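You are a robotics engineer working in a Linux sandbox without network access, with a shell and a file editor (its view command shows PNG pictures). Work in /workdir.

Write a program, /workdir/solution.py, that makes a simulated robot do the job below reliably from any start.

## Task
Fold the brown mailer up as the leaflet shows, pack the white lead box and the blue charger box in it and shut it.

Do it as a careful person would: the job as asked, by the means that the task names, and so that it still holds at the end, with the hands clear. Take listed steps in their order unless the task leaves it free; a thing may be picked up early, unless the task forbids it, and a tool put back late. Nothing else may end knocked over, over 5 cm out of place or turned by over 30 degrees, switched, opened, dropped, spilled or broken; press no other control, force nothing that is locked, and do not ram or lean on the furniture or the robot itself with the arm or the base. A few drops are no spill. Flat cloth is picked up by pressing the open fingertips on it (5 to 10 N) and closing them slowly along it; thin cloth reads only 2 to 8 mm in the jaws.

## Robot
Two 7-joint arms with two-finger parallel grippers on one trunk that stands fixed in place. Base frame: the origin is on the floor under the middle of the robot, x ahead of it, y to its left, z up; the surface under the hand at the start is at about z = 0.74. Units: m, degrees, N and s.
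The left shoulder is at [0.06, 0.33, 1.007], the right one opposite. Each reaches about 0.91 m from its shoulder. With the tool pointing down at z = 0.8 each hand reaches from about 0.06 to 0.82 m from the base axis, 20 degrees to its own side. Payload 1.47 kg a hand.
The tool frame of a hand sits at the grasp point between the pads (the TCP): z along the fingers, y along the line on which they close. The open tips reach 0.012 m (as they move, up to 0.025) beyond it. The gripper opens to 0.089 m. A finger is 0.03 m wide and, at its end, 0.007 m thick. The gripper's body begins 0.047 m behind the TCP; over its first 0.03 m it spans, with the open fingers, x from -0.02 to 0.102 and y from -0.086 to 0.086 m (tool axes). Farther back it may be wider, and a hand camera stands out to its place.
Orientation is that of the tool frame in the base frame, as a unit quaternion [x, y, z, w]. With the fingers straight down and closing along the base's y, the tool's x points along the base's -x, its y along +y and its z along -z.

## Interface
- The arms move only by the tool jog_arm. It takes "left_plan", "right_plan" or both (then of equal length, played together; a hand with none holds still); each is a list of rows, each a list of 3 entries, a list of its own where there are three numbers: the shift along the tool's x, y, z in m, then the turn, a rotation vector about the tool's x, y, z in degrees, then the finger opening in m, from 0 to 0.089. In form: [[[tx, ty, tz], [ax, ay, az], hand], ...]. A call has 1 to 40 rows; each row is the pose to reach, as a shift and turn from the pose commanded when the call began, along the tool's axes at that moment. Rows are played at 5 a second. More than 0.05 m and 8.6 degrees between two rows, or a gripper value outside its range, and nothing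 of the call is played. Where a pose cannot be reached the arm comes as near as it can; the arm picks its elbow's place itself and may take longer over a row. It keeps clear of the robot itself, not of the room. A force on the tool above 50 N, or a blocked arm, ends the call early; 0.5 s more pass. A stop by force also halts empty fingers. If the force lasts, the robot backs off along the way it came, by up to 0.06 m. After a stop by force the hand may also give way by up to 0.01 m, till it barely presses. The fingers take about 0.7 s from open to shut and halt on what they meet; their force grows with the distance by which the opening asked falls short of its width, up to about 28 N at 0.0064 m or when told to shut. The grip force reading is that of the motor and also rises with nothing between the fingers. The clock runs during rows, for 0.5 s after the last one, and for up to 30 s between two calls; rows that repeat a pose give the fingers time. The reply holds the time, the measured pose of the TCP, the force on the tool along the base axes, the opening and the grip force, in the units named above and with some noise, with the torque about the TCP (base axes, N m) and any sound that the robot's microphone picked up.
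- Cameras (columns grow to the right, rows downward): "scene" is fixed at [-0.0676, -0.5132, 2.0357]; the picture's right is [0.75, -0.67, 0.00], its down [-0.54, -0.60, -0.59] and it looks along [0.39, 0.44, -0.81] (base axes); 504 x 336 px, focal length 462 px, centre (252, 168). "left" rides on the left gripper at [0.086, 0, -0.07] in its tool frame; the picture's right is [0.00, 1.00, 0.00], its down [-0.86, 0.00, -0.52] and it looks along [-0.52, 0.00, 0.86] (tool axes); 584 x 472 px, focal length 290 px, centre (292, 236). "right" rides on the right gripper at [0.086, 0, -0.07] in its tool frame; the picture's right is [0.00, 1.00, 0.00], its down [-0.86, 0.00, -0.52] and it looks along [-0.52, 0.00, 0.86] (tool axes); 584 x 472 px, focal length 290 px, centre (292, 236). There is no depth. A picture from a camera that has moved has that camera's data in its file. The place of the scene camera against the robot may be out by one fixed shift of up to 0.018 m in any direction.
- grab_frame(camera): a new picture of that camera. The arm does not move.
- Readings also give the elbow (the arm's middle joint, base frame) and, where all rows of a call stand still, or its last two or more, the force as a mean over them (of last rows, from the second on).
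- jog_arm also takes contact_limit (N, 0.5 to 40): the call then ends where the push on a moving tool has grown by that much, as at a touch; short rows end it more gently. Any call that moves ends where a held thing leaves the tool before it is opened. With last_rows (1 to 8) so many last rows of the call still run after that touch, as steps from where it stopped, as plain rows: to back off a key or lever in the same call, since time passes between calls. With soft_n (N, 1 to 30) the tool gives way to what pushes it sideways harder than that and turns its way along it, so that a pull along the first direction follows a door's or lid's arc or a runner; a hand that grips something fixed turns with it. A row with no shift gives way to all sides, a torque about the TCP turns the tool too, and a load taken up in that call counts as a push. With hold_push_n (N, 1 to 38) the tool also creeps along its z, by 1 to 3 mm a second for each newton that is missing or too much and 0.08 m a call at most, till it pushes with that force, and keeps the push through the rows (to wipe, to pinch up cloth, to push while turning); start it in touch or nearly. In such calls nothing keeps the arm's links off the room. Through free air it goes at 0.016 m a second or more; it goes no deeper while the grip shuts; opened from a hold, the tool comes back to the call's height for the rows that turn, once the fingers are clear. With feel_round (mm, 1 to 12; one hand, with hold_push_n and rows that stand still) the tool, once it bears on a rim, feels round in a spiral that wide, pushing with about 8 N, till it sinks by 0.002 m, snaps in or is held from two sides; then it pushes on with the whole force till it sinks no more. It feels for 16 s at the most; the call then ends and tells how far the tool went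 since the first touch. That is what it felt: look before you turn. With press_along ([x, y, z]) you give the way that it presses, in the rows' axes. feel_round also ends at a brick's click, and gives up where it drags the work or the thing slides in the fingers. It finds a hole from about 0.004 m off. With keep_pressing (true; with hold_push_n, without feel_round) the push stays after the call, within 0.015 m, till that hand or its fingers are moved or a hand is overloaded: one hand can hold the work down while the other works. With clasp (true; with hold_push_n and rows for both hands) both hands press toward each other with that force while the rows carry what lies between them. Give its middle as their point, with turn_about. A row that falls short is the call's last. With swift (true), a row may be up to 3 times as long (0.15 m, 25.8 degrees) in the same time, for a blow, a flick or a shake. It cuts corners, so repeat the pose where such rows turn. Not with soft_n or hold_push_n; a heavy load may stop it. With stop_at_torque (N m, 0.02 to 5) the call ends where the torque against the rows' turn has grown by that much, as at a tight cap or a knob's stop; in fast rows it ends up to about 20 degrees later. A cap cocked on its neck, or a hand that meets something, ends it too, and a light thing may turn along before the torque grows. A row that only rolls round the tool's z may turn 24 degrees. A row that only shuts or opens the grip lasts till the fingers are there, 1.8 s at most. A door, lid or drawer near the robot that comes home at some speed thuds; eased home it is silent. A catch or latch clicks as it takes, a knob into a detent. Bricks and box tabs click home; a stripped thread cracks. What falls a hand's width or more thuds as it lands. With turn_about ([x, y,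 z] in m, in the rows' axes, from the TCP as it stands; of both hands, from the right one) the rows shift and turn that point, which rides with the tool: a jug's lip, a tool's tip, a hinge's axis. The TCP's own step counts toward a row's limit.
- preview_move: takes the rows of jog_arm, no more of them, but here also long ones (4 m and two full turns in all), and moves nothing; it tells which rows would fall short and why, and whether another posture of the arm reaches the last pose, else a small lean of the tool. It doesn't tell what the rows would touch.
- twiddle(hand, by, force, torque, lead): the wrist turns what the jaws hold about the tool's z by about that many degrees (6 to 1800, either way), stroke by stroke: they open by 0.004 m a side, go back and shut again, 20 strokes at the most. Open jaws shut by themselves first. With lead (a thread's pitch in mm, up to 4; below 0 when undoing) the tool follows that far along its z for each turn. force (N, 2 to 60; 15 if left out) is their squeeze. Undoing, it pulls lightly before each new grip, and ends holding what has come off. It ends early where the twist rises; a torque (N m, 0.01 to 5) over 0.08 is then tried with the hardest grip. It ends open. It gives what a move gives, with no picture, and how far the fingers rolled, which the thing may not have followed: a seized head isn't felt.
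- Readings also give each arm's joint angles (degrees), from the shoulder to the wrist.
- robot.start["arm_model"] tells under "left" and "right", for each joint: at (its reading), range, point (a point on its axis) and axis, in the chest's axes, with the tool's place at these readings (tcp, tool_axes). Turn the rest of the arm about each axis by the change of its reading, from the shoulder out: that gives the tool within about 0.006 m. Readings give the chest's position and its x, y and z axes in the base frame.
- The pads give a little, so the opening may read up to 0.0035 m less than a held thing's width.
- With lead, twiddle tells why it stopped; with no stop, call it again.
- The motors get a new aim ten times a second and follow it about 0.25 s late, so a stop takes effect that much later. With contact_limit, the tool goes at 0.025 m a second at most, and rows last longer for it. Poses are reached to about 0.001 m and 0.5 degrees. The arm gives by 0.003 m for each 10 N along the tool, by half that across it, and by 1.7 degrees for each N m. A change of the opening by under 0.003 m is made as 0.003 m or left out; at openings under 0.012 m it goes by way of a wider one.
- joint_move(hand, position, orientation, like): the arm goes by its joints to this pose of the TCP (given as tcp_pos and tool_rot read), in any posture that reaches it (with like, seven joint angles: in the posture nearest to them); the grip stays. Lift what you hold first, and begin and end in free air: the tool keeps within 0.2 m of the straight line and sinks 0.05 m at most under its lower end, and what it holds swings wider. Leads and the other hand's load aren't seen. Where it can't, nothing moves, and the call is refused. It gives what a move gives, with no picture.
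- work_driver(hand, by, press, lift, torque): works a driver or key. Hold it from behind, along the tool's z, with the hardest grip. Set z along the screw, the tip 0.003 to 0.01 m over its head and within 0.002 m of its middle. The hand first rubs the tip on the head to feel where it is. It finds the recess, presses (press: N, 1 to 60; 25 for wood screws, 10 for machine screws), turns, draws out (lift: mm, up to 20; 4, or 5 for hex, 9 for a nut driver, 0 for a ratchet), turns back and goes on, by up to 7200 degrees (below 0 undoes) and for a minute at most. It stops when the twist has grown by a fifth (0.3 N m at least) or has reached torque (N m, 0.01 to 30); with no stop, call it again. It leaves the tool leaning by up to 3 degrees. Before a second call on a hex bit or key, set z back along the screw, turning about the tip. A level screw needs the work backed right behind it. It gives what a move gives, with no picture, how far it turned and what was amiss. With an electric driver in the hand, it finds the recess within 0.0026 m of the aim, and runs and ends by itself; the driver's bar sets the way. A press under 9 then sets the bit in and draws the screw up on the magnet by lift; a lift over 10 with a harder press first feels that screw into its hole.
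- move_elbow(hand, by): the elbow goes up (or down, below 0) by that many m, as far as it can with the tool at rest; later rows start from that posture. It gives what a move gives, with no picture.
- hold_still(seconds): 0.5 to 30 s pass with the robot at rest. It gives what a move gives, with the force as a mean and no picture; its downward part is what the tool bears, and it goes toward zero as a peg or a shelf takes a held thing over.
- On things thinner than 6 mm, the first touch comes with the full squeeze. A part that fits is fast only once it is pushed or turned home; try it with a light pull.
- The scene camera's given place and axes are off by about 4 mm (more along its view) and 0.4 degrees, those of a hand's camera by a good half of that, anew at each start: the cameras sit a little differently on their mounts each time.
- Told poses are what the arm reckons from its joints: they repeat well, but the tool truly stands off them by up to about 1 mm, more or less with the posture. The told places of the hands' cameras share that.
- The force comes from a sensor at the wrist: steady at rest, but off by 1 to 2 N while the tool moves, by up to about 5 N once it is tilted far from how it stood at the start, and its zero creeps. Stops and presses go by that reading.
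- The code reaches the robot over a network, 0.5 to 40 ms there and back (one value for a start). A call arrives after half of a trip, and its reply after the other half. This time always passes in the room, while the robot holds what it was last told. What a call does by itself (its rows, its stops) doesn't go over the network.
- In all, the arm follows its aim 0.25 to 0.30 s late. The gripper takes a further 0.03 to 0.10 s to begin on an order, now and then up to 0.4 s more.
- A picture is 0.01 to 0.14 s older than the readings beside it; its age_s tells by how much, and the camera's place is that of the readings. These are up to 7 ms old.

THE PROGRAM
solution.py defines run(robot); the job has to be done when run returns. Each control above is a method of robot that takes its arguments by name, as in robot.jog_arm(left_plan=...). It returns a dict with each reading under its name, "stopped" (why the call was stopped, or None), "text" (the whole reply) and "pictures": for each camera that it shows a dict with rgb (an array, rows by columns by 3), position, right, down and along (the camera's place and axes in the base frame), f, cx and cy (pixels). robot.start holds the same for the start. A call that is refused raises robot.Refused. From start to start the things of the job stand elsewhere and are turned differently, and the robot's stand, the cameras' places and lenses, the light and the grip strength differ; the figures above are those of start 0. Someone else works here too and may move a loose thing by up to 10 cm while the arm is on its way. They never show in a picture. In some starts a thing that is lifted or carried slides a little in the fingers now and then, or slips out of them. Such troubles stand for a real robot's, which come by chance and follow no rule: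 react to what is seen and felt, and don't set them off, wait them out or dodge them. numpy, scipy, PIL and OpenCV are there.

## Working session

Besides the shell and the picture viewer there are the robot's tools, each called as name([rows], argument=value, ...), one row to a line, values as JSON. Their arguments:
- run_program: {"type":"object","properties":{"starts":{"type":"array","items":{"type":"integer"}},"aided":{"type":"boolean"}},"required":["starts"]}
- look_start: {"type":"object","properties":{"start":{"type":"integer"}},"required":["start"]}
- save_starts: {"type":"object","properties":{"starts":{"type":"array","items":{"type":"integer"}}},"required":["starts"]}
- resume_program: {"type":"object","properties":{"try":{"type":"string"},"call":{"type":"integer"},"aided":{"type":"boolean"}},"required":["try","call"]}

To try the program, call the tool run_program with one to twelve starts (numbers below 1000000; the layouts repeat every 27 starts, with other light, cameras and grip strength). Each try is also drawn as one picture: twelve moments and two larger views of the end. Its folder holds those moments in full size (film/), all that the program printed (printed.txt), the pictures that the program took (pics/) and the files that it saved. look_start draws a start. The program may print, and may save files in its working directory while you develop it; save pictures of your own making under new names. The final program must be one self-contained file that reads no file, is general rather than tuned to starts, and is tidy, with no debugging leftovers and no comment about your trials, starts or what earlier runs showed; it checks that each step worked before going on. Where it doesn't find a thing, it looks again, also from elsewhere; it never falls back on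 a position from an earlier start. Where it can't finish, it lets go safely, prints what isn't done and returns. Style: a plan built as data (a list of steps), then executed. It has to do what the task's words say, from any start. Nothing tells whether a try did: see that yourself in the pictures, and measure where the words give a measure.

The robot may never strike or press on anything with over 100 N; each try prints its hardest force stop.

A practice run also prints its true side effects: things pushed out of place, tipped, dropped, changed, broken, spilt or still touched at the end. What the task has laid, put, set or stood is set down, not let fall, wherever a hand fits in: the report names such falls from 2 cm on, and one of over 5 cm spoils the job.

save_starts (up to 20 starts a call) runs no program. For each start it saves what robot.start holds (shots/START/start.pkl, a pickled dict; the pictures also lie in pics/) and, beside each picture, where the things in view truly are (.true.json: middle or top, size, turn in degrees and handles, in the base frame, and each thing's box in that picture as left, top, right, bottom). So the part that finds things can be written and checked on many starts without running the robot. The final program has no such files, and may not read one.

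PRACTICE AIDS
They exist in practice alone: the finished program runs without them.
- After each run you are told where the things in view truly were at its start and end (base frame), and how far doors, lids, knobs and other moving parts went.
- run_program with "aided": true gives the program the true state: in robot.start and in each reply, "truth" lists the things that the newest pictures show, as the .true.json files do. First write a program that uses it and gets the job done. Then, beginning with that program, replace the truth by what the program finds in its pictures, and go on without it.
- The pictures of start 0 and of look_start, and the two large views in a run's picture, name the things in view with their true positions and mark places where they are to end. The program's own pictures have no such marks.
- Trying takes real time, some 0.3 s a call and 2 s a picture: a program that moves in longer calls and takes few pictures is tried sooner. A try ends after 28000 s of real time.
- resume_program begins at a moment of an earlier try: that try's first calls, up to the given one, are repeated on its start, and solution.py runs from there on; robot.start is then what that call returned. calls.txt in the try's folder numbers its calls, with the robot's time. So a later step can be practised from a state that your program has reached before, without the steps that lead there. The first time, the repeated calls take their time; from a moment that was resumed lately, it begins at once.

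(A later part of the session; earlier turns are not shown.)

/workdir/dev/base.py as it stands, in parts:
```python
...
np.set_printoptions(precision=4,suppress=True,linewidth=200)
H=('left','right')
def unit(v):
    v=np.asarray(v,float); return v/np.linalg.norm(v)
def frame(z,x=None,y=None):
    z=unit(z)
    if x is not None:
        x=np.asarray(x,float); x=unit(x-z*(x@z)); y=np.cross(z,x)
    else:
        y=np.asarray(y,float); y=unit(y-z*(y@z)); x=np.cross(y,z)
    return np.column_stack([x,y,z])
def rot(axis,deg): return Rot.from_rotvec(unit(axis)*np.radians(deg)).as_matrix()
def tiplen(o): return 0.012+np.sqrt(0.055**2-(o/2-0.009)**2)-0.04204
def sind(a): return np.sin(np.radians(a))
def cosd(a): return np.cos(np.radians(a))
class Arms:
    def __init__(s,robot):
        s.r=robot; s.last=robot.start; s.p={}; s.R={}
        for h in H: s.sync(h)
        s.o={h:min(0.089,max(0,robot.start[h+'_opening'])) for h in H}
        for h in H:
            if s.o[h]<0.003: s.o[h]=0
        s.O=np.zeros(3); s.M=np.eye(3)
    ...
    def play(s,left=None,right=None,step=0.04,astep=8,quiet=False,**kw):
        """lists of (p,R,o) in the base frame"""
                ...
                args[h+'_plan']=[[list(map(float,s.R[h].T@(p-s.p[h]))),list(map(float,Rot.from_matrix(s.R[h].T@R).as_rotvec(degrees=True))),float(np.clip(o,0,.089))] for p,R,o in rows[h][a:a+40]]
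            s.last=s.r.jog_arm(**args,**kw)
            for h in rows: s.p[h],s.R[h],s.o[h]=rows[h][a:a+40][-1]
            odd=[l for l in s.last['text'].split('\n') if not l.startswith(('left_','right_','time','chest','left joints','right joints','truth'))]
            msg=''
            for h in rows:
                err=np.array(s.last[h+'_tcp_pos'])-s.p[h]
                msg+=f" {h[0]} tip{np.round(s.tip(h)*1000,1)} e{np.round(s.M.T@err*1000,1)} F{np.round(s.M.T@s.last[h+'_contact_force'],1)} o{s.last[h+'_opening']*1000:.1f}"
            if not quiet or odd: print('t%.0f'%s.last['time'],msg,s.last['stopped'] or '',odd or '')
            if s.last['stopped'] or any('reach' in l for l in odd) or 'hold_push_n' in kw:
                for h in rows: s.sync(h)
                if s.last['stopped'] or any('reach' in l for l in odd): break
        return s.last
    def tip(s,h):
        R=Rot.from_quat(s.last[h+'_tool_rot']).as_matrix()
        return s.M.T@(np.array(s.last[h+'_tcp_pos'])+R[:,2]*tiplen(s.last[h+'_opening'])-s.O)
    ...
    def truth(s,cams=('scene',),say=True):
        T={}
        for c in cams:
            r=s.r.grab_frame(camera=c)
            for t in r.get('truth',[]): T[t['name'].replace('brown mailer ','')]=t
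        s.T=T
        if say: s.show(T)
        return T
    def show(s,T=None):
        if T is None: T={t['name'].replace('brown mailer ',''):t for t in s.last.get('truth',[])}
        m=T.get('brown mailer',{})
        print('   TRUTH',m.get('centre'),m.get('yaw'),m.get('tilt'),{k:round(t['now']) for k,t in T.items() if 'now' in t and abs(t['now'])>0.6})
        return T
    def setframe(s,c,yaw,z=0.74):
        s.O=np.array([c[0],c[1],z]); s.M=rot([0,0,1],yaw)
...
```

run_program(starts=[0], aided=true)

```text
start 0: the program ran to its end; ended at 17 s after 9 calls; force stops 0; side effects: mailer is still touched; picture: runs/004_start0/film.png
truly, at the start (base frame, m): brown mailer middle [0.494, 0.072, 0.741], turned -79.0 degrees; white lead box middle [0.563, 0.469, 0.749], turned 119.0 degrees; brown mailer inside top [0.498, 0.073, 0.743], turned -79.0 degrees; blue charger box middle [0.595, -0.254, 0.751], turned 138.0 degrees; brown mailer left inner wall middle [0.455, 0.27, 0.741], turned to 0.0 degrees (shut 90.0, open 0.0); brown mailer left wall top middle [0.461, 0.236, 0.741], turned to 0.0 degrees (shut 90.0, open 0.0); brown mailer left outer wall middle [0.468, 0.2, 0.741], turned to -0.0 degrees (shut 90.0, open 0.0); brown mailer left back ear middle [0.559, 0.208, 0.741], turned to 0.0 degrees (shut 90.0, open 0.0); brown mailer left front ear middle [0.382, 0.173, 0.741], turned to -0.0 degrees (shut 90.0, open 0.0); brown mailer left lid wing middle [0.651, 0.216, 0.741], turned to 0.0 degrees (shut 90.0, open 0.0); brown mailer back wall middle [0.584, 0.09, 0.741], turned to -0.0 degrees (shut 90.0, open 0.0); brown mailer front wall middle [0.404, 0.054, 0.741], turned to 0.0 degrees (shut 90.0, open 0.0); brown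 mailer lid middle [0.672, 0.107, 0.741], turned to -0.0 degrees (shut 90.0, open 0.0); brown mailer tuck flap middle [0.756, 0.124, 0.741], turned to -0.0 degrees (shut 90.0, open 0.0); brown mailer right back ear middle [0.606, -0.03, 0.741], turned to 0.0 degrees (shut 90.0, open 0.0); brown mailer right outer wall middle [0.519, -0.057, 0.741], turned to -0.0 degrees (shut 90.0, open 0.0)
truly, at the end (base frame, m): brown mailer middle [0.494, 0.072, 0.741], turned -79.0 degrees; white lead box middle [0.563, 0.469, 0.749], turned 119.0 degrees; brown mailer inside top [0.498, 0.073, 0.743], turned -79.0 degrees; blue charger box middle [0.595, -0.254, 0.751], turned 138.0 degrees; brown mailer front wall middle [0.404, 0.054, 0.742], turned to 0.0 degrees (shut 90.0, open 0.0); brown mailer left outer wall middle [0.468, 0.2, 0.742], turned to 0.0 degrees (shut 90.0, open 0.0); brown mailer right front ear middle [0.429, -0.065, 0.742], turned to 0.0 degrees (shut 90.0, open 0.0); brown mailer back wall middle [0.584, 0.09, 0.741], turned to -0.0 degrees (shut 90.0, open 0.0); brown mailer left wall top middle [0.461, 0.236, 0.742], turned to -0.0 degrees (shut 90.0, open 0.0); brown mailer left back ear middle [0.559, 0.208, 0.742], turned to 0.0 degrees (shut 90.0, open 0.0); brown mailer left front ear middle [0.382, 0.173, 0.742], turned to 0.0 degrees (shut 90.0, open 0.0); brown mailer left inner wall middle [0.455, 0.27, 0.742], turned to -0.0 degrees (shut 90.0, open 0.0); brown mailer right outer wall middle [0.519, -0.057, 0.742], turned to 0.0 degrees (shut 90.0, open 0.0); brown mailer left lid wing middle [0.651, 0.216, 0.742], turned to 0.0 degrees (shut 90.0, open 0.0); brown mailer lid middle [0.672, 0.107, 0.741], turned to 0.0 degrees (shut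 90.0, open 0.0); brown mailer right back ear middle [0.606, -0.03, 0.742], turned to 0.0 degrees (shut 90.0, open 0.0)
truly, parts that move: brown mailer left inner wall turns from 90 (shut) to 0 (open) degrees: 0 at the start, 0 to 0 on the way, -0 at the end; brown mailer left wall top turns from 90 (shut) to 0 (open) degrees: 0 at the start, 0 to 0 on the way, -0 at the end; brown mailer left outer wall turns from 90 (shut) to 0 (open) degrees: -0 at the start, -0 to -0 on the way, 0 at the end; brown mailer left back ear turns from 90 (shut) to 0 (open) degrees: 0 at the start, 0 to 0 on the way, 0 at the end; brown mailer left front ear turns from 90 (shut) to 0 (open) degrees: -0 at the start, -0 to -0 on the way, 0 at the end; brown mailer left lid wing turns from 90 (shut) to 0 (open) degrees: 0 at the start, 0 to 0 on the way, 0 at the end; brown mailer back wall turns from 90 (shut) to 0 (open) degrees: -0 at the start, -0 to -0 on the way, -0 at the end; brown mailer front wall turns from 90 (shut) to 0 (open) degrees: 0 at the start, 0 to 0 on the way, 0 at the end
jm right [-1.1, -22.4, 1.0, 133.6, 0.3, 69.0, -0.4] [-0.5 -0.1  0. ] None
jm left [0.1, -22.6, -0.2, 133.7, 0.0, 68.8, 0.1] [-0.2  0.3 -0.4] None
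t11  l tip[-49.9   0.2 149.9] e[ 0.   0.3 -0.2] F[ 0.1 -0.   0.4] o0.0 r tip[  50.1 -135.4  150.2] e[-0.  -0.3  0.2] F[ 0.6 -0.6  0. ] o0.0  
time: 10.7
left_tcp_pos: [0.4824, 0.133, 0.9108]
left_tool_rot: [0.615, 0.745, -0.166, 0.2]
left_contact_force: [0.0, -0.1, 0.4]
left_torque: [0.03, 0.01, 0.0]
left_opening: 0.0
left_finger_force: 22.7
left_joint angles: [3.8, -3.5, 12.2, 136.0, 43.7, 41.6, 85.1]
left_elbow: [0.093, 0.3169, 1.303]
right_tcp_pos: [0.3723, -0.011, 0.913]
right_tool_rot: [0.762, -0.625, -0.133, -0.108]
right_contact_force: [-0.5, -0.7, 0.0]
right_torque: [0.08, -0.08, -0.03]
right_opening: 0.0
right_finger_force: 22.3
right_joint angles: [8.2, -6.8, 30.5, 136.0, 30.7, 44.7, 96.4]
right_elbow: [0.066, -0.302, 1.3031]
left joints allow a turn about the tool's z of: [260.0, -90.0]
right joints allow a turn about the tool's z of: [80.0, -270.0]
chest position: [-0.0001, -0.0, 1.0068]
chest axes: [[1.0, 0.0, 0.0], [0.0, 1.0, 0.0], [0.0, 0.0, 1.0]]
t12  l tip[-50.    0.2  20.5] e[-0.1  0.3  0.4] F[-0.   0.3  0.3] o0.0 r tip[  50.  -140.3   20.2] e[-0.1 -0.3  0.2] F[ 0.2 -0.4  0.1] o0.0  
t14  l tip[-43.9   0.3  10.8] e[-6.9  0.4 13.2] F[ 0.4 -0.2  0.6] o0.0 stopped in row 8 (left hand): the force on the tool changed by as much as was asked; the commanded pose now lies on the row's line, as far along as the tool got ["stopped in row 8 (left hand): the force on the tool changed by as much as was asked; the commanded pose now lies on the row's line, as far along as the tool got"]
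t17  r tip[  40.9 -139.8    5.3] e[ 4.9  0.2 10.2] F[ 0.3 -0.4  0.3] o0.0 stopped in row 12 (right hand): the force on the tool changed by as much as was asked; the commanded pose now lies on the row's line, as far along as the tool got ["stopped in row 12 (right hand): the force on the tool changed by as much as was asked; the commanded pose now lies on the row's line, as far along as the tool got"]
   TRUTH [0.494, 0.072, 0.741] -79.0 0 {}
```

```bash
cd /workdir; python3 - <<'E'
s=open('dev/base.py').read()
s=s.replace("H=('left','right')\n","""H=('left','right')
_log=open('log.txt','a')
def print(*a):
    _log.write(' '.join(str(x) for x in a)+'\\n'); _log.flush()
""")
s=s.replace("s.last['stopped'] or '',odd or '')","'',[l[:150] if not l.startswith('stopped in') else l[:70] for l in odd] or '')")
open('dev/base.py','w').write(s)
E
cat > dev/L <<'E'
#!/bin/bash
d=$(ls -dt /workdir/runs/*/ | head -1); echo $d; cat $d/log.txt
E
chmod +x dev/L
cat > dev/e1.py <<'E'
def run(robot):
    A=Arms(robot)
    A.setframe([.494,.072],-79)
    P=A.pose
    RL=rot([0,1,0],-30)@frame([0,0,-1],x=[-1,0,0])
    RR=rot([0,1,0],20)@frame([0,0,-1],x=[1,0,0])
    A.play(left=[P([-.05,0,.0005],RL,0,off=[.015,0,0])]*3)
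    off=[.015,-.007,0]
    print(RR)
    A.play(right=[P([.04,-.130,.0007],RR,0,off=off)]*3)
    for v in (-.126,-.125,-.124,-.123,-.122):
        A.play(right=[P([.04,v,.0007],RR,0,off=off)]*2)
    r=.063
    for a in (3,6,10,15,20):
        A.play(right=[P([.04,-.059-r*cosd(a),.0007+r*sind(a)],RR,0,off=off)]*2); A.show()
    A.truth(('right',))
E
cat dev/base.py dev/e1.py > solution.py
```

```text
(no output)
```

resume_program(try="004_start0", call=9, aided=true)

```text
start 0: the program ran to its end; ended at 29 s after 13 calls; force stops 0; side effects: mailer is still touched; picture: runs/005_start0/film.png
truly, at the start (base frame, m): brown mailer middle [0.494, 0.072, 0.741], turned -79.0 degrees; white lead box middle [0.563, 0.469, 0.749], turned 119.0 degrees; brown mailer inside top [0.498, 0.073, 0.743], turned -79.0 degrees; blue charger box middle [0.595, -0.254, 0.751], turned 138.0 degrees; brown mailer left inner wall middle [0.455, 0.27, 0.741], turned to 0.0 degrees (shut 90.0, open 0.0); brown mailer left wall top middle [0.461, 0.236, 0.741], turned to 0.0 degrees (shut 90.0, open 0.0); brown mailer left outer wall middle [0.468, 0.2, 0.741], turned to -0.0 degrees (shut 90.0, open 0.0); brown mailer left back ear middle [0.559, 0.208, 0.741], turned to 0.0 degrees (shut 90.0, open 0.0); brown mailer left front ear middle [0.382, 0.173, 0.741], turned to -0.0 degrees (shut 90.0, open 0.0); brown mailer left lid wing middle [0.651, 0.216, 0.741], turned to 0.0 degrees (shut 90.0, open 0.0); brown mailer back wall middle [0.584, 0.09, 0.741], turned to -0.0 degrees (shut 90.0, open 0.0); brown mailer front wall middle [0.404, 0.054, 0.741], turned to 0.0 degrees (shut 90.0, open 0.0); brown mailer lid middle [0.672, 0.107, 0.741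], turned to -0.0 degrees (shut 90.0, open 0.0); brown mailer tuck flap middle [0.756, 0.124, 0.741], turned to -0.0 degrees (shut 90.0, open 0.0); brown mailer right back ear middle [0.606, -0.03, 0.741], turned to 0.0 degrees (shut 90.0, open 0.0); brown mailer right outer wall middle [0.519, -0.057, 0.741], turned to -0.0 degrees (shut 90.0, open 0.0)
truly, at the end (base frame, m): brown mailer middle [0.495, 0.068, 0.741], turned -79.0 degrees; white lead box middle [0.563, 0.469, 0.749], turned 119.0 degrees; brown mailer inside top [0.499, 0.069, 0.743], turned -79.0 degrees; blue charger box middle [0.595, -0.254, 0.751], turned 138.0 degrees; brown mailer front wall middle [0.406, 0.05, 0.742], turned to 0.5 degrees (shut 90.0, open 0.0); brown mailer left outer wall middle [0.469, 0.196, 0.742], turned to 0.0 degrees (shut 90.0, open 0.0); brown mailer right front ear middle [0.431, -0.069, 0.742], turned to 0.0 degrees (shut 90.0, open 0.0); brown mailer back wall middle [0.585, 0.086, 0.741], turned to -0.0 degrees (shut 90.0, open 0.0); brown mailer left back ear middle [0.56, 0.205, 0.742], turned to 0.0 degrees (shut 90.0, open 0.0); brown mailer left wall top middle [0.462, 0.232, 0.742], turned to -0.0 degrees (shut 90.0, open 0.0); brown mailer left front ear middle [0.383, 0.169, 0.742], turned to 0.0 degrees (shut 90.0, open 0.0); brown mailer left inner wall middle [0.455, 0.266, 0.742], turned to -0.0 degrees (shut 90.0, open 0.0); brown mailer right outer wall middle [0.521, -0.06, 0.742], turned to 0.0 degrees (shut 90.0, open 0.0); brown mailer lid middle [0.673, 0.104, 0.741], turned to 0.0 degrees (shut 90.0, open 0.0); brown mailer right wall top middle [0.528, -0.096, 0.742], turned to -0.0 degrees (shut 90.0, open 0.0); brown mailer left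 lid wing middle [0.652, 0.213, 0.742], turned to 0.0 degrees (shut 90.0, open 0.0)
truly, parts that move: brown mailer left inner wall turns from 90 (shut) to 0 (open) degrees: 0 at the start, 0 to 0 on the way, -0 at the end; brown mailer left wall top turns from 90 (shut) to 0 (open) degrees: 0 at the start, 0 to 0 on the way, -0 at the end; brown mailer left outer wall turns from 90 (shut) to 0 (open) degrees: -0 at the start, -0 to -0 on the way, 0 at the end; brown mailer left back ear turns from 90 (shut) to 0 (open) degrees: 0 at the start, 0 to 0 on the way, 0 at the end; brown mailer left front ear turns from 90 (shut) to 0 (open) degrees: -0 at the start, -0 to -0 on the way, 0 at the end; brown mailer left lid wing turns from 90 (shut) to 0 (open) degrees: 0 at the start, 0 to 0 on the way, 0 at the end; brown mailer back wall turns from 90 (shut) to 0 (open) degrees: -0 at the start, -0 to -0 on the way, -0 at the end; brown mailer front wall turns from 90 (shut) to 0 (open) degrees: 0 at the start, 0 to 0.5 on the way, 0.5 at the end
```

```bash
cd /workdir; dev/L
```

```text
/workdir/runs/005_start0/
t18  l tip[-37.8   0.9  10.7] e[-0.8  0.7  2.7] F[-2.8 -0.2  6. ] o0.0  
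[[ 0.9397  0.     -0.342 ]
 [ 0.     -1.      0.    ]
 [-0.342   0.     -0.9397]]
t19  r tip[  26.3 -137.2    5.1] e[ 0.4 -0.2 -0.7] F[ 0.4 -0.4  0.3] o0.0  
t20  r tip[  26.3 -133.6    5.4] e[ 0.3 -0.6 -0.4] F[ 0.4 -0.4  0.4] o0.0  
t21  r tip[  26.3 -132.3    5.1] e[ 0.3 -0.3 -0.7] F[ 0.3 -0.6  0.4] o0.0  
t22  r tip[  25.7 -131.7    5.2] e[-0.3 -0.7 -0.6] F[ 0.3 -0.7  0.3] o0.0  
t23  r tip[  26.1 -130.2    5.3] e[ 0.2 -0.3 -0.5] F[ 0.4 -0.7  0.3] o0.0  
t24  r tip[  26.6 -129.7    5.2] e[ 0.6 -0.7 -0.6] F[ 0.9 -1.6  0.1] o0.0  
t25  r tip[  26.  -129.3    8.8] e[ 0.1 -0.4 -0.3] F[ 0.4 -0.4  0.3] o0.0  
   TRUTH [0.495, 0.068, 0.741] -79.0 0 {}
t26  r tip[  26.  -129.4   12. ] e[ 0.  -0.8 -0.4] F[ 0.2 -0.2  0.4] o0.0  
   TRUTH [0.495, 0.068, 0.741] -79.0 0 {}
t27  r tip[  26.  -128.2   16.1] e[ 0.1 -0.2 -0.6] F[ 0.2 -0.5  0.3] o0.0  
   TRUTH [0.495, 0.068, 0.741] -79.0 0 {}
t28  r tip[  26.2 -127.2   21.9] e[ 0.3 -0.4 -0.2] F[ 0.2 -0.4  0.1] o0.0  
   TRUTH [0.495, 0.068, 0.741] -79.0 0 {}
t29  r tip[  26.6 -125.2   27. ] e[ 0.7 -0.  -0.3] F[ 0.3 -0.4  0.2] o0.0  
   TRUTH [0.495, 0.068, 0.741] -79.0 0 {}
   TRUTH [0.495, 0.068, 0.741] -79.0 0 {}
```

```bash
cd /workdir; cat > dev/e1.py <<'E'
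def run(robot):
    A=Arms(robot)
    A.setframe([.495,.068],-79)
    P=A.pose
    RL=rot([0,1,0],-30)@frame([0,0,-1],x=[-1,0,0])
    p,R,o=A.p['left'],A.R['left'],0
    A.play(left=[(p+[0,0,-.005],R,0)]*3)
    def trial(RR,o,off,r,z0=.0007):
        A.play(right=[P([.05,-.135,.03],RR,o,off=off),P([.05,-.130,.01],RR,o,off=off)]+[P([.05,-.130,z0],RR,o,off=off)]*3)
        A.play(right=[P([.05,v,z0],RR,o,off=off) for v in np.linspace(-.126,-.059-r,5)])
        for a in (3,8,15):
            A.play(right=[P([.05,-.059-r*cosd(a),z0+r*sind(a)],RR,o,off=off)]*2); A.show()
        A.play(right=[P([.05,-.135,.03],RR,o,off=off)]); A.show()
    RR=rot([0,1,0],20)@frame([0,0,-1],x=[1,0,0])
    print('closed'); trial(RR,0,[.015,-.007,0],.0605)
    print('pad'); trial(rot([1,0,0],5)@RR,.06,[.015,.03,0],.0625,.0012)
    A.truth(('right',))
E
cat dev/base.py dev/e1.py > solution.py
```

```text
(no output)
```

resume_program(try="005_start0", call=22, aided=true)

```text
start 0: the program ran to its end; ended at 44 s after 14 calls; force stops 0; side effects: mailer is still touched; picture: runs/006_start0/film.png
truly, at the start (base frame, m): brown mailer middle [0.494, 0.072, 0.741], turned -79.0 degrees; white lead box middle [0.563, 0.469, 0.749], turned 119.0 degrees; brown mailer inside top [0.498, 0.073, 0.743], turned -79.0 degrees; blue charger box middle [0.595, -0.254, 0.751], turned 138.0 degrees; brown mailer left inner wall middle [0.455, 0.27, 0.741], turned to 0.0 degrees (shut 90.0, open 0.0); brown mailer left wall top middle [0.461, 0.236, 0.741], turned to 0.0 degrees (shut 90.0, open 0.0); brown mailer left outer wall middle [0.468, 0.2, 0.741], turned to -0.0 degrees (shut 90.0, open 0.0); brown mailer left back ear middle [0.559, 0.208, 0.741],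 turned to 0.0 degrees (shut 90.0, open 0.0); brown mailer left front ear middle [0.382, 0.173, 0.741], turned to -0.0 degrees (shut 90.0, open 0.0); brown mailer left lid wing middle [0.651, 0.216, 0.741], turned to 0.0 degrees (shut 90.0, open 0.0); brown mailer back wall middle [0.584, 0.09, 0.741], turned to -0.0 degrees (shut 90.0, open 0.0); brown mailer front wall middle [0.404, 0.054, 0.741], turned to 0.0 degrees (shut 90.0, open 0.0); brown mailer lid middle [0.672, 0.107, 0.741], turned to -0.0 degrees (shut 90.0, open 0.0); brown mailer tuck flap middle [0.756, 0.124, 0.741], turned to -0.0 degrees (shut 90.0, open 0.0); brown mailer right back ear middle [0.606, -0.03, 0.741], turned to 0.0 degrees (shut 90.0, open 0.0); brown mailer right outer wall middle [0.519, -0.057, 0.741], turned to -0.0 degrees (shut 90.0, open 0.0)
truly, at the end (base frame, m): brown mailer middle [0.497, 0.068, 0.741], turned -78.0 degrees; white lead box middle [0.563, 0.469, 0.749], turned 119.0 degrees; brown mailer inside top [0.501, 0.069, 0.743], turned -78.0 degrees; blue charger box middle [0.595, -0.254, 0.751], turned 138.0 degrees; brown mailer front wall middle [0.407, 0.049, 0.742], turned to 1.0 degrees (shut 90.0, open 0.0); brown mailer left outer wall middle [0.47, 0.196, 0.742], turned to 0.0 degrees (shut 90.0, open 0.0); brown mailer right front ear middle [0.433, -0.069, 0.742], turned to 0.0 degrees (shut 90.0, open 0.0); brown mailer back wall middle [0.586, 0.087, 0.741], turned to 0.0 degrees (shut 90.0, open 0.0); brown mailer left back ear middle [0.56, 0.205, 0.742], turned to 0.0 degrees (shut 90.0, open 0.0); brown mailer left front ear middle [0.384, 0.168, 0.742], turned to 0.0 degrees (shut 90.0, open 0.0); brown mailer left wall top middle [0.462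, 0.231, 0.742], turned to -0.0 degrees (shut 90.0, open 0.0); brown mailer left inner wall middle [0.455, 0.266, 0.742], turned to -0.0 degrees (shut 90.0, open 0.0); brown mailer right outer wall middle [0.523, -0.06, 0.742], turned to 0.0 degrees (shut 90.0, open 0.0); brown mailer lid middle [0.674, 0.105, 0.741], turned to -0.0 degrees (shut 90.0, open 0.0); brown mailer left lid wing middle [0.652, 0.214, 0.742], turned to 0.0 degrees (shut 90.0, open 0.0); brown mailer right back ear middle [0.61, -0.032, 0.742], turned to 0.0 degrees (shut 90.0, open 0.0)
truly, parts that move: brown mailer left inner wall turns from 90 (shut) to 0 (open) degrees: 0 at the start, 0 to 0 on the way, -0 at the end; brown mailer left wall top turns from 90 (shut) to 0 (open) degrees: 0 at the start, 0 to 0 on the way, -0 at the end; brown mailer left outer wall turns from 90 (shut) to 0 (open) degrees: -0 at the start, -0 to -0 on the way, 0 at the end; brown mailer left back ear turns from 90 (shut) to 0 (open) degrees: 0 at the start, 0 to 0 on the way, 0 at the end; brown mailer left front ear turns from 90 (shut) to 0 (open) degrees: -0 at the start, -0 to -0 on the way, 0 at the end; brown mailer left lid wing turns from 90 (shut) to 0 (open) degrees: 0 at the start, 0 to 0 on the way, 0 at the end; brown mailer back wall turns from 90 (shut) to 0 (open) degrees: -0 at the start, -0 to -0 on the way, 0 at the end; brown mailer front wall turns from 90 (shut) to 0 (open) degrees: 0 at the start, 0 to 2.4 on the way, 1 at the end
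```

```bash
cd /workdir; dev/L
```

```text
/workdir/runs/006_start0/
t30  l tip[-41.2   0.8  10.2] e[0.  0.  4.7] F[-4.  -4.3 15.4] o0.0  
closed
t32  r tip[  35.9 -137.8    6.1] e[-0.1 -0.8  0.3] F[ 0.3 -0.3  0.5] o0.0  
t34  r tip[  35.8 -129.1    5.2] e[-0.2 -2.5 -0.6] F[ 0.6 -3.5  1. ] o0.0  
t34  r tip[  35.9 -128.     8.4] e[ 0.  -1.6 -0.7] F[ 1.4 -2.7 -0.6] o0.0  
   TRUTH [0.496, 0.068, 0.741] -78.0 0 {'front wall': 2}
t36  r tip[  35.4 -125.9   14.2] e[-0.4 -0.1 -0.1] F[ 0.1 -0.4  0.3] o0.0  
   TRUTH [0.497, 0.068, 0.741] -78.0 0 {'front wall': 1}
t36  r tip[  35.7 -125.3   21.8] e[-0.2 -0.9  0.3] F[ 0.3 -0.3  0.4] o0.0  
   TRUTH [0.497, 0.068, 0.741] -78.0 0 {'front wall': 1}
t37  r tip[  36.6 -142.1   35.2] e[ 0.7 -0.2  0. ] F[ 0.1 -0.3  0.4] o0.0  
   TRUTH [0.497, 0.068, 0.741] -78.0 0 {'front wall': 1}
pad
t39  r tip[  35.5 -101.3    9.1] e[-0.3 -0.7  0.1] F[ 0.2 -0.5  0.5] o60.0  
t40  r tip[ 35.7 -93.1   9.7] e[-0.1 -1.   0.7] F[ 0.4 -0.5  0.5] o60.0  
t42  r tip[ 35.9 -92.   12.4] e[0.1 0.  0.1] F[ 0.3 -0.5  0.5] o60.0  
   TRUTH [0.497, 0.068, 0.741] -78.0 0 {'front wall': 1}
t42  r tip[ 35.9 -91.6  17.4] e[ 0.2 -0.1 -0.3] F[ 0.2 -0.4  0.3] o60.0  
   TRUTH [0.497, 0.068, 0.741] -78.0 0 {'front wall': 1}
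t44  r tip[ 35.7 -90.4  25.2] e[-0.1 -0.4  0. ] F[ 0.4 -0.6  0.2] o60.0  
   TRUTH [0.497, 0.068, 0.741] -78.0 0 {'front wall': 1}
t44  r tip[  35.7 -105.9   38. ] e[-0.1 -0.3  0.2] F[ 0.4 -0.6  0.4] o60.0  
   TRUTH [0.497, 0.068, 0.741] -78.0 0 {'front wall': 1}
   TRUTH [0.497, 0.068, 0.741] -78.0 0 {'front wall': 1}
```

```bash
cd /workdir; cat >> dev/base.py <<'E'
    def reframe(s,T=None):
        if T is None: T={t['name'].replace('brown mailer ',''):t for t in s.last.get('truth',[])}
        m=T['brown mailer']; s.setframe(m['centre'],m['yaw'])
E
cat > dev/e1.py <<'E'
def run(robot):
    A=Arms(robot)
    A.reframe()
    P=A.pose
    RL=rot([0,1,0],-30)@frame([0,0,-1],x=[-1,0,0])
    off=[.015,0,0]
    A.play(left=[P([-.05,0,.02],RL,0,off),P([0.0,0.01,.02],RL,0.07,off)]+[P([0.0,0.01,.006],RL,0.07,off)]*3)
    A.play(left=[P([0.0,0.01,-.002],RL,0.07,off)]*3)
    def trial(RR,o,off,pre,z0=.0007,u=.04):
        A.play(right=[P([u,-.135,.03],RR,o,off=off),P([u,-.130,.01],RR,o,off=off)]+[P([u,-.128,z0],RR,o,off=off)]*3)
        A.play(right=[P([u,v,z0],RR,o,off=off) for v in np.linspace(-.127,-.115,12)],contact_limit=2)
        v=(A.M.T@(A.p['right']+A.R['right']@(np.array(off)+[0,0,tiplen(o)])-A.O))[1]; print('edge',v)
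        r=-.059-v-pre
        for a in (0,2,4,8,15):
            A.play(right=[P([u,-.059-r*cosd(a),z0+r*sind(a)],RR,o,off=off)]*2); A.show()
        A.play(right=[P([u,-.135,.02],RR,o,off=off)]); A.show()
    RR=rot([0,1,0],20)@frame([0,0,-1],x=[1,0,0])
    print('pad'); trial(rot([1,0,0],5)@RR,.06,[.015,.03,0],.003,.0007)
    print('closed'); trial(RR,0,[.015,-.007,0],.004)
    A.truth(('right',))
E
cat dev/base.py dev/e1.py > solution.py
```

```text
(no output)
```

resume_program(try="005_start0", call=22, aided=true)

```text
start 0: the program ran to its end; ended at 52 s after 19 calls; force stops 0; side effects: mailer is still touched; picture: runs/007_start0/film.png
truly, at the start (base frame, m): brown mailer middle [0.494, 0.072, 0.741], turned -79.0 degrees; white lead box middle [0.563, 0.469, 0.749], turned 119.0 degrees; brown mailer inside top [0.498, 0.073, 0.743], turned -79.0 degrees; blue charger box middle [0.595, -0.254, 0.751], turned 138.0 degrees; brown mailer left inner wall middle [0.455, 0.27, 0.741], turned to 0.0 degrees (shut 90.0, open 0.0); brown mailer left wall top middle [0.461, 0.236, 0.741], turned to 0.0 degrees (shut 90.0, open 0.0); brown mailer left outer wall middle [0.468, 0.2, 0.741], turned to -0.0 degrees (shut 90.0, open 0.0); brown mailer left back ear middle [0.559, 0.208, 0.741], turned to 0.0 degrees (shut 90.0, open 0.0); brown mailer left front ear middle [0.382, 0.173, 0.741], turned to -0.0 degrees (shut 90.0, open 0.0); brown mailer left lid wing middle [0.651, 0.216, 0.741], turned to 0.0 degrees (shut 90.0, open 0.0); brown mailer back wall middle [0.584, 0.09, 0.741], turned to -0.0 degrees (shut 90.0, open 0.0); brown mailer front wall middle [0.404, 0.054, 0.741], turned to 0.0 degrees (shut 90.0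, open 0.0); brown mailer lid middle [0.672, 0.107, 0.741], turned to -0.0 degrees (shut 90.0, open 0.0); brown mailer tuck flap middle [0.756, 0.124, 0.741], turned to -0.0 degrees (shut 90.0, open 0.0); brown mailer right back ear middle [0.606, -0.03, 0.741], turned to 0.0 degrees (shut 90.0, open 0.0); brown mailer right outer wall middle [0.519, -0.057, 0.741], turned to -0.0 degrees (shut 90.0, open 0.0)
truly, at the end (base frame, m): brown mailer middle [0.502, 0.07, 0.741], turned -78.0 degrees; white lead box middle [0.563, 0.469, 0.749], turned 119.0 degrees; brown mailer inside top [0.505, 0.07, 0.743], turned -78.0 degrees; blue charger box middle [0.595, -0.254, 0.751], turned 138.0 degrees; brown mailer front wall middle [0.412, 0.051, 0.742], turned to 0.5 degrees (shut 90.0, open 0.0); brown mailer back wall middle [0.591, 0.088, 0.741], turned to -0.0 degrees (shut 90.0, open 0.0); brown mailer right front ear middle [0.438, -0.068, 0.742], turned to 0.0 degrees (shut 90.0, open 0.0); brown mailer right outer wall middle [0.528, -0.059, 0.742], turned to 0.0 degrees (shut 90.0, open 0.0); brown mailer left outer wall middle [0.475, 0.198, 0.742], turned to 0.0 degrees (shut 90.0, open 0.0); brown mailer right back ear middle [0.615, -0.031, 0.742], turned to 0.0 degrees (shut 90.0, open 0.0); brown mailer left back ear middle [0.565, 0.207, 0.742], turned to 0.0 degrees (shut 90.0, open 0.0); brown mailer left front ear middle [0.389, 0.17, 0.742], turned to 0.0 degrees (shut 90.0, open 0.0); brown mailer left wall top middle [0.467, 0.233, 0.742], turned to 0.0 degrees (shut 90.0, open 0.0); brown mailer lid middle [0.679, 0.107, 0.741], turned to 0.0 degrees (shut 90.0, open 0.0); brown mailer right inner wall middle [0.543, -0.128, 0.742], turned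 to -0.0 degrees (shut 90.0, open 0.0); brown mailer left inner wall middle [0.46, 0.267, 0.742], turned to 0.0 degrees (shut 90.0, open 0.0)
truly, parts that move: brown mailer left inner wall turns from 90 (shut) to 0 (open) degrees: 0 at the start, 0 to 0 on the way, 0 at the end; brown mailer left wall top turns from 90 (shut) to 0 (open) degrees: 0 at the start, 0 to 0 on the way, 0 at the end; brown mailer left outer wall turns from 90 (shut) to 0 (open) degrees: -0 at the start, -0 to -0 on the way, 0 at the end; brown mailer left back ear turns from 90 (shut) to 0 (open) degrees: 0 at the start, 0 to 0 on the way, 0 at the end; brown mailer left front ear turns from 90 (shut) to 0 (open) degrees: -0 at the start, -0 to -0 on the way, 0 at the end; brown mailer left lid wing turns from 90 (shut) to 0 (open) degrees: 0 at the start, 0 to 0 on the way, 0 at the end; brown mailer back wall turns from 90 (shut) to 0 (open) degrees: -0 at the start, -0 to -0 on the way, -0 at the end; brown mailer front wall turns from 90 (shut) to 0 (open) degrees: 0 at the start, 0 to 1.3 on the way, 0.5 at the end
```

```bash
cd /workdir; dev/L
```

```text
/workdir/runs/007_start0/
t31  l tip[14.1  8.5 11.3] e[ 1.2 -1.4 -2.2] F[ 0.1 -0.   0.3] o69.9  
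t33  l tip[14.3 10.2 10.1] e[1.4 0.3 4.2] F[-0.9 -2.6 12.9] o71.3  
pad
t34  r tip[ 25.6 -99.4   8.3] e[-0.3 -0.7 -0.1] F[ 0.4 -0.5  1. ] o60.0  
t36  r tip[ 25.5 -93.5   8.4] e[-0.4 -7.8  0. ] F[ 0.4 -0.9  0.6] o60.0  ['stopped in row 7 (right hand): the force on the tool changed by as muc']
edge -0.12286872491573186
t37  r tip[ 26.  -91.1   8.8] e[ 0.2 -0.7  0.3] F[ 0.8 -2.   1.2] o60.3  
   TRUTH [0.498, 0.068, 0.741] -78.0 0 {}
t38  r tip[ 26.  -91.2  10.6] e[ 0.2 -1.  -0. ] F[ 0.3 -1.3  0.1] o60.0  
   TRUTH [0.498, 0.068, 0.741] -78.0 0 {'front wall': 1}
t39  r tip[ 25.2 -90.2  12.7] e[-0.6 -0.1 -0. ] F[ 0.2 -0.4  0.6] o60.0  
   TRUTH [0.498, 0.068, 0.741] -78.0 0 {'front wall': 1}
t40  r tip[ 26.1 -89.7  16.7] e[ 0.3 -0.  -0.3] F[ 0.5 -0.4  0.4] o60.0  
   TRUTH [0.498, 0.068, 0.741] -78.0 0 {'front wall': 1}
t41  r tip[ 26.5 -88.1  24.5] e[0.7 0.1 0.3] F[ 0.2 -0.4  0.4] o60.0  
   TRUTH [0.498, 0.068, 0.741] -78.0 0 {'front wall': 1}
t42  r tip[  26.4 -105.7   27.4] e[ 0.6 -0.2 -0.4] F[ 0.  -0.4  0.2] o60.0  
   TRUTH [0.498, 0.068, 0.741] -78.0 0 {'front wall': 1}
closed
t44  r tip[  25.7 -135.5    5.2] e[-0.2 -0.7 -0.6] F[ 0.3 -0.5  0.6] o0.0  
t46  r tip[  26.1 -127.     5.4] e[ 0.2 -5.2 -0.4] F[ 0.3 -0.4  0.4] o0.0  ['stopped in row 10 (right hand): the force on the tool changed by as mu']
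edge -0.1200144807014109
t47  r tip[  26.3 -123.2    5.5] e[ 0.5 -0.1 -0.4] F[ 0.3 -0.9  0.6] o0.0  
   TRUTH [0.502, 0.07, 0.741] -78.0 0 {}
t48  r tip[  26.  -123.1    8. ] e[ 0.2 -0.   0.1] F[ 0.4 -0.3  0.3] o0.0  
   TRUTH [0.502, 0.07, 0.741] -78.0 0 {}
t49  r tip[  26.3 -123.1   10.2] e[ 0.4 -0.1  0.3] F[ 0.6 -0.4  0.4] o0.0  
   TRUTH [0.502, 0.07, 0.741] -78.0 0 {}
t50  r tip[  26.1 -122.7   14. ] e[ 0.2 -0.2  0.2] F[ 0.2 -0.4  0.5] o0.0  
   TRUTH [0.502, 0.07, 0.741] -78.0 0 {}
t51  r tip[  25.7 -121.    20.5] e[-0.1  0.2 -0.1] F[ 0.3 -0.7  0.6] o0.0  
   TRUTH [0.502, 0.07, 0.741] -78.0 0 {}
t52  r tip[  26.2 -142.5   25.5] e[ 0.4 -0.4  0.3] F[ 0.3 -0.5  0.4] o0.0  
   TRUTH [0.502, 0.07, 0.741] -78.0 0 {}
   TRUTH [0.502, 0.07, 0.741] -78.0 0 {}
```

```bash
cd /workdir; python3 - <<'E'
s=open('dev/base.py').read()
s=s.replace("            if not quiet or odd:","""            for h in H:
                if h not in rows and np.linalg.norm(s.last[h+'_contact_force'])>1.5: msg+=f" | {h[0]} {np.round(s.tip(h)*1000,1)} F{np.round(s.M.T@s.last[h+'_contact_force'],1)}"
            if not quiet or odd:""")
open('dev/base.py','w').write(s)
s=open('dev/e1.py').read()
s=s.replace("A.play(left=[P([0.0,0.01,-.002],RL,0.07,off)]*3)","A.play(left=[P([0.0,0.01,.003],RL,0.07,off)]*8,hold_push_n=25,keep_pressing=True,press_along=list(A.R['left'].T@[0,0,-1.]))")
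open('dev/e1.py','w').write(s)
E
cat dev/base.py dev/e1.py > solution.py
```

```text
(no output)
```

resume_program(try="005_start0", call=22, aided=true)

```text
start 0: the program ran to its end; ended at 52 s after 19 calls; force stops 0; side effects: mailer is still touched; picture: runs/008_start0/film.png
truly, at the start (base frame, m): brown mailer middle [0.494, 0.072, 0.741], turned -79.0 degrees; white lead box middle [0.563, 0.469, 0.749], turned 119.0 degrees; brown mailer inside top [0.498, 0.073, 0.743], turned -79.0 degrees; blue charger box middle [0.595, -0.254, 0.751], turned 138.0 degrees; brown mailer left inner wall middle [0.455, 0.27, 0.741], turned to 0.0 degrees (shut 90.0, open 0.0); brown mailer left wall top middle [0.461, 0.236, 0.741], turned to 0.0 degrees (shut 90.0, open 0.0); brown mailer left outer wall middle [0.468, 0.2, 0.741], turned to -0.0 degrees (shut 90.0, open 0.0); brown mailer left back ear middle [0.559, 0.208, 0.741], turned to 0.0 degrees (shut 90.0, open 0.0); brown mailer left front ear middle [0.382, 0.173, 0.741], turned to -0.0 degrees (shut 90.0, open 0.0); brown mailer left lid wing middle [0.651, 0.216, 0.741], turned to 0.0 degrees (shut 90.0, open 0.0); brown mailer back wall middle [0.584, 0.09, 0.741], turned to -0.0 degrees (shut 90.0, open 0.0); brown mailer front wall middle [0.404, 0.054, 0.741], turned to 0.0 degrees (shut 90.0, open 0.0); brown mailer lid middle [0.672, 0.107, 0.741], turned to -0.0 degrees (shut 90.0, open 0.0); brown mailer tuck flap middle [0.756, 0.124, 0.741], turned to -0.0 degrees (shut 90.0, open 0.0); brown mailer right back ear middle [0.606, -0.03, 0.741], turned to 0.0 degrees (shut 90.0, open 0.0); brown mailer right outer wall middle [0.519, -0.057, 0.741], turned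 to -0.0 degrees (shut 90.0, open 0.0)
truly, at the end (base frame, m): brown mailer middle [0.495, 0.068, 0.741], turned -79.0 degrees; white lead box middle [0.563, 0.469, 0.749], turned 119.0 degrees; brown mailer inside top [0.499, 0.069, 0.743], turned -79.0 degrees; blue charger box middle [0.595, -0.254, 0.751], turned 138.0 degrees; brown mailer front wall middle [0.406, 0.05, 0.742], turned to 0.0 degrees (shut 90.0, open 0.0); brown mailer back wall middle [0.585, 0.086, 0.741], turned to 0.0 degrees (shut 90.0, open 0.0); brown mailer right front ear middle [0.431, -0.069, 0.742], turned to 0.0 degrees (shut 90.0, open 0.0); brown mailer right outer wall middle [0.521, -0.061, 0.741], turned to 0.0 degrees (shut 90.0, open 0.0); brown mailer left outer wall middle [0.47, 0.196, 0.742], turned to 0.0 degrees (shut 90.0, open 0.0); brown mailer right back ear middle [0.608, -0.033, 0.742], turned to 0.0 degrees (shut 90.0, open 0.0); brown mailer left back ear middle [0.56, 0.205, 0.742], turned to 0.0 degrees (shut 90.0, open 0.0); brown mailer left front ear middle [0.383, 0.169, 0.742], turned to 0.0 degrees (shut 90.0, open 0.0); brown mailer lid middle [0.673, 0.104, 0.741], turned to -0.0 degrees (shut 90.0, open 0.0); brown mailer left wall top middle [0.462, 0.231, 0.742], turned to -0.0 degrees (shut 90.0, open 0.0); brown mailer right inner wall middle [0.535, -0.13, 0.742], turned to -0.0 degrees (shut 90.0, open 0.0); brown mailer right lid wing middle [0.696, -0.005, 0.742], turned to 0.0 degrees (shut 90.0, open 0.0)
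truly, parts that move: brown mailer left inner wall turns from 90 (shut) to 0 (open) degrees: 0 at the start, 0 to 0 on the way, -0 at the end; brown mailer left wall top turns from 90 (shut) to 0 (open) degrees: 0 at the start, 0 to 0 on the way, -0 at the end; brown mailer left outer wall turns from 90 (shut) to 0 (open) degrees: -0 at the start, -0 to -0 on the way, 0 at the end; brown mailer left back ear turns from 90 (shut) to 0 (open) degrees: 0 at the start, 0 to 0 on the way, 0 at the end; brown mailer left front ear turns from 90 (shut) to 0 (open) degrees: -0 at the start, -0 to -0 on the way, 0 at the end; brown mailer left lid wing turns from 90 (shut) to 0 (open) degrees: 0 at the start, 0 to 0 on the way, 0 at the end; brown mailer back wall turns from 90 (shut) to 0 (open) degrees: -0 at the start, -0 to -0 on the way, 0 at the end; brown mailer front wall turns from 90 (shut) to 0 (open) degrees: 0 at the start, 0 to 5.9 on the way, 0 at the end
```

```bash
cd /workdir; dev/L
```

```text
/workdir/runs/008_start0/
t31  l tip[14.1  8.5 11.3] e[ 1.2 -1.4 -2.2] F[ 0.1 -0.   0.3] o69.9  
t33  l tip[14.2 10.1 10. ] e[ 1.6  0.3 -1.2] F[-3.4 -4.5 24.2] o72.5  
pad
t35  r tip[ 25.7 -98.9   8.4] e[-0.2 -0.3  0. ] F[ 0.3 -0.2  1. ] o60.0 | l [14.2 10.1 10. ] F[-3.5 -4.6 24.2]  
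t37  r tip[ 25.  -93.8   8.4] e[-0.8 -8.2  0. ] F[ 0.5 -0.7  0.2] o60.0 | l [14.2 10.1 10. ] F[-3.5 -4.5 24.2]  ['stopped in row 8 (right hand): the force on the tool changed by as muc']
edge -0.12317203338795625
t38  r tip[ 25.4 -93.4   8.5] e[-0.5 -2.5 -0.1] F[-0.3 -3.8  1. ] o60.9 | l [14.2 10.1 10. ] F[-3.4 -4.3 24. ]  
   TRUTH [0.495, 0.068, 0.741] -79.0 0 {}
t39  r tip[ 25.4 -93.5   9.2] e[-0.6 -2.6 -1.5] F[-0.7 -4.1 -0.2] o60.9 | l [14.3 10.2 10. ] F[-3.5 -4.3 24.2]  
   TRUTH [0.495, 0.068, 0.741] -79.0 0 {'front wall': 1}
t40  r tip[ 25.7 -93.1  11.6] e[-0.3 -2.4 -1.3] F[-0.7 -4.  -0.2] o60.9 | l [14.3 10.2 10. ] F[-3.4 -4.4 24.1]  
   TRUTH [0.495, 0.068, 0.741] -79.0 0 {'front wall': 3}
t41  r tip[ 25.9 -92.6  15.4] e[-0.1 -2.4 -1.7] F[-0.4 -3.9 -0.8] o60.9 | l [14.4 10.2 10. ] F[-3.5 -4.3 24.1]  
   TRUTH [0.495, 0.068, 0.741] -79.0 0 {'front wall': 6}
t42  r tip[ 26.6 -88.3  24.4] e[0.7 0.3 0.2] F[ 0.4 -0.5  0.2] o60.0 | l [14.4 10.2 10. ] F[-3.5 -4.2 24.2]  
   TRUTH [0.495, 0.068, 0.741] -79.0 0 {}
t42  r tip[  26.5 -105.6   27.9] e[ 0.6 -0.1  0.2] F[ 0.4 -0.5  0.3] o60.0 | l [14.4 10.2 10. ] F[-3.2 -4.2 23.6]  
   TRUTH [0.495, 0.068, 0.741] -79.0 0 {}
closed
t44  r tip[  26.5 -135.     5.8] e[ 0.6 -0.1  0. ] F[ 0.3 -0.6  0.6] o0.0 | l [14.4 10.2 10. ] F[-3.4 -4.4 24.1]  
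t46  r tip[  26.2 -130.     5.7] e[ 0.2 -8.1 -0.1] F[ 0.6 -1.   0.8] o0.0 | l [14.4 10.2 10. ] F[-3.5 -4.5 24.1]  ['stopped in row 8 (right hand): the force on the tool changed by as muc']
edge -0.12298893182491083
t47  r tip[  26.1 -129.4    5.9] e[ 0.3 -3.2  0. ] F[ 1.9 -5.9  3. ] o0.0 | l [14.4 10.2 10. ] F[-3.4 -4.1 23.9]  
   TRUTH [0.495, 0.068, 0.741] -79.0 0 {}
t48  r tip[  26.  -129.4    6.5] e[ 0.2 -3.2 -1.5] F[ 1.3 -5.2  0.1] o0.0 | l [14.4 10.2 10. ] F[-3.4 -4.2 24. ]  
   TRUTH [0.495, 0.068, 0.741] -79.0 0 {}
t49  r tip[  26.2 -129.2    8.7] e[ 0.3 -3.1 -1.4] F[ 1.2 -4.6 -0.2] o0.0 | l [14.4 10.3 10. ] F[-3.3 -4.2 23.9]  
   TRUTH [0.495, 0.068, 0.741] -79.0 0 {'front wall': 3}
t50  r tip[  26.2 -128.9   12.2] e[ 0.4 -3.3 -2. ] F[ 1.2 -4.6 -1. ] o0.0 | l [14.4 10.3 10. ] F[-3.4 -4.3 24.1]  
   TRUTH [0.495, 0.068, 0.741] -79.0 0 {'front wall': 6}
t51  r tip[  25.8 -123.4   22.1] e[-0.   0.6  0.7] F[ 0.4 -0.6  0.5] o0.0 | l [14.4 10.3 10. ] F[-3.4 -4.2 24.1]  
   TRUTH [0.495, 0.068, 0.741] -79.0 0 {}
t52  r tip[  25.9 -141.4   25.2] e[0.2 0.5 0. ] F[ 0.3 -0.5  0.6] o0.0 | l [14.4 10.4  9.9] F[-3.7 -4.3 25.2]  
   TRUTH [0.495, 0.068, 0.741] -79.0 0 {}
   TRUTH [0.495, 0.068, 0.741] -79.0 0 {}
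```

```bash
cd /workdir; cat > dev/e1.py <<'E'
def run(robot):
    A=Arms(robot)
    A.setframe([.495,.068],-79)
    P=A.pose
    def trial(RR,o,off,pre,z0=.0007,u=.04):
        A.play(right=[P([u,-.135,.03],RR,o,off=off),P([u,-.130,.01],RR,o,off=off)]+[P([u,-.128,z0],RR,o,off=off)]*3)
        v=-.123
        for a in (0,4,8,12,16,20,25,30,35,40):
            r=-.059-v-pre*min(1,(45-a)/20)
            A.play(right=[P([u,-.059-r*cosd(a),z0+r*sind(a)],RR,o,off=off)]*2); A.show()
        z=z0+r*sind(a)-.005
        for v in (-.10,-.09,-.08,-.07,-.06):
            A.play(right=[P([u,v,z],RR,o,off=off)]*2); A.show()
        for v in (-.07,-.08,-.09,-.1,-.11,-.13):
            A.play(right=[P([u,v,z],RR,o,off=off)]*2); A.show()
    RR=rot([0,1,0],20)@frame([0,0,-1],x=[1,0,0])
    print('closed'); trial(RR,0,[.015,-.007,0],.008,0.0003)
    A.truth(('right',))
E
cat dev/base.py dev/e1.py > solution.py; tail -3 runs/008_start0/calls.txt
```

```text
39 51.0 s jog_arm
40 51.8 s jog_arm
41 51.8 s grab_frame
```

resume_program(try="008_start0", call=24, aided=true)

```text
start 0: the program ran to its end; ended at 55 s after 23 calls; force stops 0; side effects: mailer is still touched; picture: runs/009_start0/film.png
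truly, at the start (base frame, m): brown mailer middle [0.494, 0.072, 0.741], turned -79.0 degrees; white lead box middle [0.563, 0.469, 0.749], turned 119.0 degrees; brown mailer inside top [0.498, 0.073, 0.743], turned -79.0 degrees; blue charger box middle [0.595, -0.254, 0.751], turned 138.0 degrees; brown mailer left inner wall middle [0.455, 0.27, 0.741], turned to 0.0 degrees (shut 90.0, open 0.0); brown mailer left wall top middle [0.461, 0.236, 0.741], turned to 0.0 degrees (shut 90.0, open 0.0); brown mailer left outer wall middle [0.468, 0.2, 0.741], turned to -0.0 degrees (shut 90.0, open 0.0); brown mailer left back ear middle [0.559, 0.208, 0.741], turned to 0.0 degrees (shut 90.0, open 0.0); brown mailer left front ear middle [0.382, 0.173, 0.741], turned to -0.0 degrees (shut 90.0, open 0.0); brown mailer left lid wing middle [0.651, 0.216, 0.741], turned to 0.0 degrees (shut 90.0, open 0.0); brown mailer back wall middle [0.584, 0.09, 0.741], turned to -0.0 degrees (shut 90.0, open 0.0); brown mailer front wall middle [0.404, 0.054, 0.741], turned to 0.0 degrees (shut 90.0, open 0.0); brown mailer lid middle [0.672, 0.107, 0.741], turned to -0.0 degrees (shut 90.0, open 0.0); brown mailer tuck flap middle [0.756, 0.124, 0.741], turned to -0.0 degrees (shut 90.0, open 0.0); brown mailer right back ear middle [0.606, -0.03, 0.741], turned to 0.0 degrees (shut 90.0, open 0.0); brown mailer right outer wall middle [0.519, -0.057, 0.741], turned to -0.0 degrees (shut 90.0, open 0.0)
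truly, at the end (base frame, m): brown mailer middle [0.499, 0.069, 0.741], turned -78.0 degrees; white lead box middle [0.563, 0.469, 0.749], turned 119.0 degrees; brown mailer inside top [0.503, 0.069, 0.743], turned -78.0 degrees; blue charger box middle [0.595, -0.254, 0.751], turned 138.0 degrees; brown mailer front wall middle [0.409, 0.05, 0.742], turned to 0.1 degrees (shut 90.0, open 0.0); brown mailer back wall middle [0.588, 0.088, 0.741], turned to 0.0 degrees (shut 90.0, open 0.0); brown mailer right front ear middle [0.436, -0.069, 0.742], turned to 0.0 degrees (shut 90.0, open 0.0); brown mailer right outer wall middle [0.526, -0.06, 0.742], turned to 0.1 degrees (shut 90.0, open 0.0); brown mailer left outer wall middle [0.472, 0.197, 0.742], turned to 0.0 degrees (shut 90.0, open 0.0); brown mailer right back ear middle [0.612, -0.031, 0.742], turned to 0.0 degrees (shut 90.0, open 0.0); brown mailer left back ear middle [0.562, 0.206, 0.742], turned to 0.0 degrees (shut 90.0, open 0.0); brown mailer left front ear middle [0.386, 0.169, 0.742], turned to 0.0 degrees (shut 90.0, open 0.0); brown mailer left wall top middle [0.464, 0.232, 0.742], turned to -0.0 degrees (shut 90.0, open 0.0); brown mailer lid middle [0.676, 0.106, 0.741], turned to -0.0 degrees (shut 90.0, open 0.0); brown mailer right inner wall middle [0.54, -0.129, 0.742], turned to -0.0 degrees (shut 90.0, open 0.0); brown mailer right lid wing middle [0.7, -0.003, 0.742], turned to 0.0 degrees (shut 90.0, open 0.0)
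truly, parts that move: brown mailer left inner wall turns from 90 (shut) to 0 (open) degrees: 0 at the start, 0 to 0 on the way, -0 at the end; brown mailer left wall top turns from 90 (shut) to 0 (open) degrees: 0 at the start, 0 to 0 on the way, -0 at the end; brown mailer left outer wall turns from 90 (shut) to 0 (open) degrees: -0 at the start, -0 to 0.1 on the way, 0 at the end; brown mailer left back ear turns from 90 (shut) to 0 (open) degrees: 0 at the start, 0 to 0 on the way, 0 at the end; brown mailer left front ear turns from 90 (shut) to 0 (open) degrees: -0 at the start, -0 to -0 on the way, 0 at the end; brown mailer left lid wing turns from 90 (shut) to 0 (open) degrees: 0 at the start, 0 to 0 on the way, 0 at the end; brown mailer back wall turns from 90 (shut) to 0 (open) degrees: -0 at the start, -0 to -0 on the way, 0 at the end; brown mailer front wall turns from 90 (shut) to 0 (open) degrees: 0 at the start, 0 to 10.4 on the way, 0.1 at the end
```

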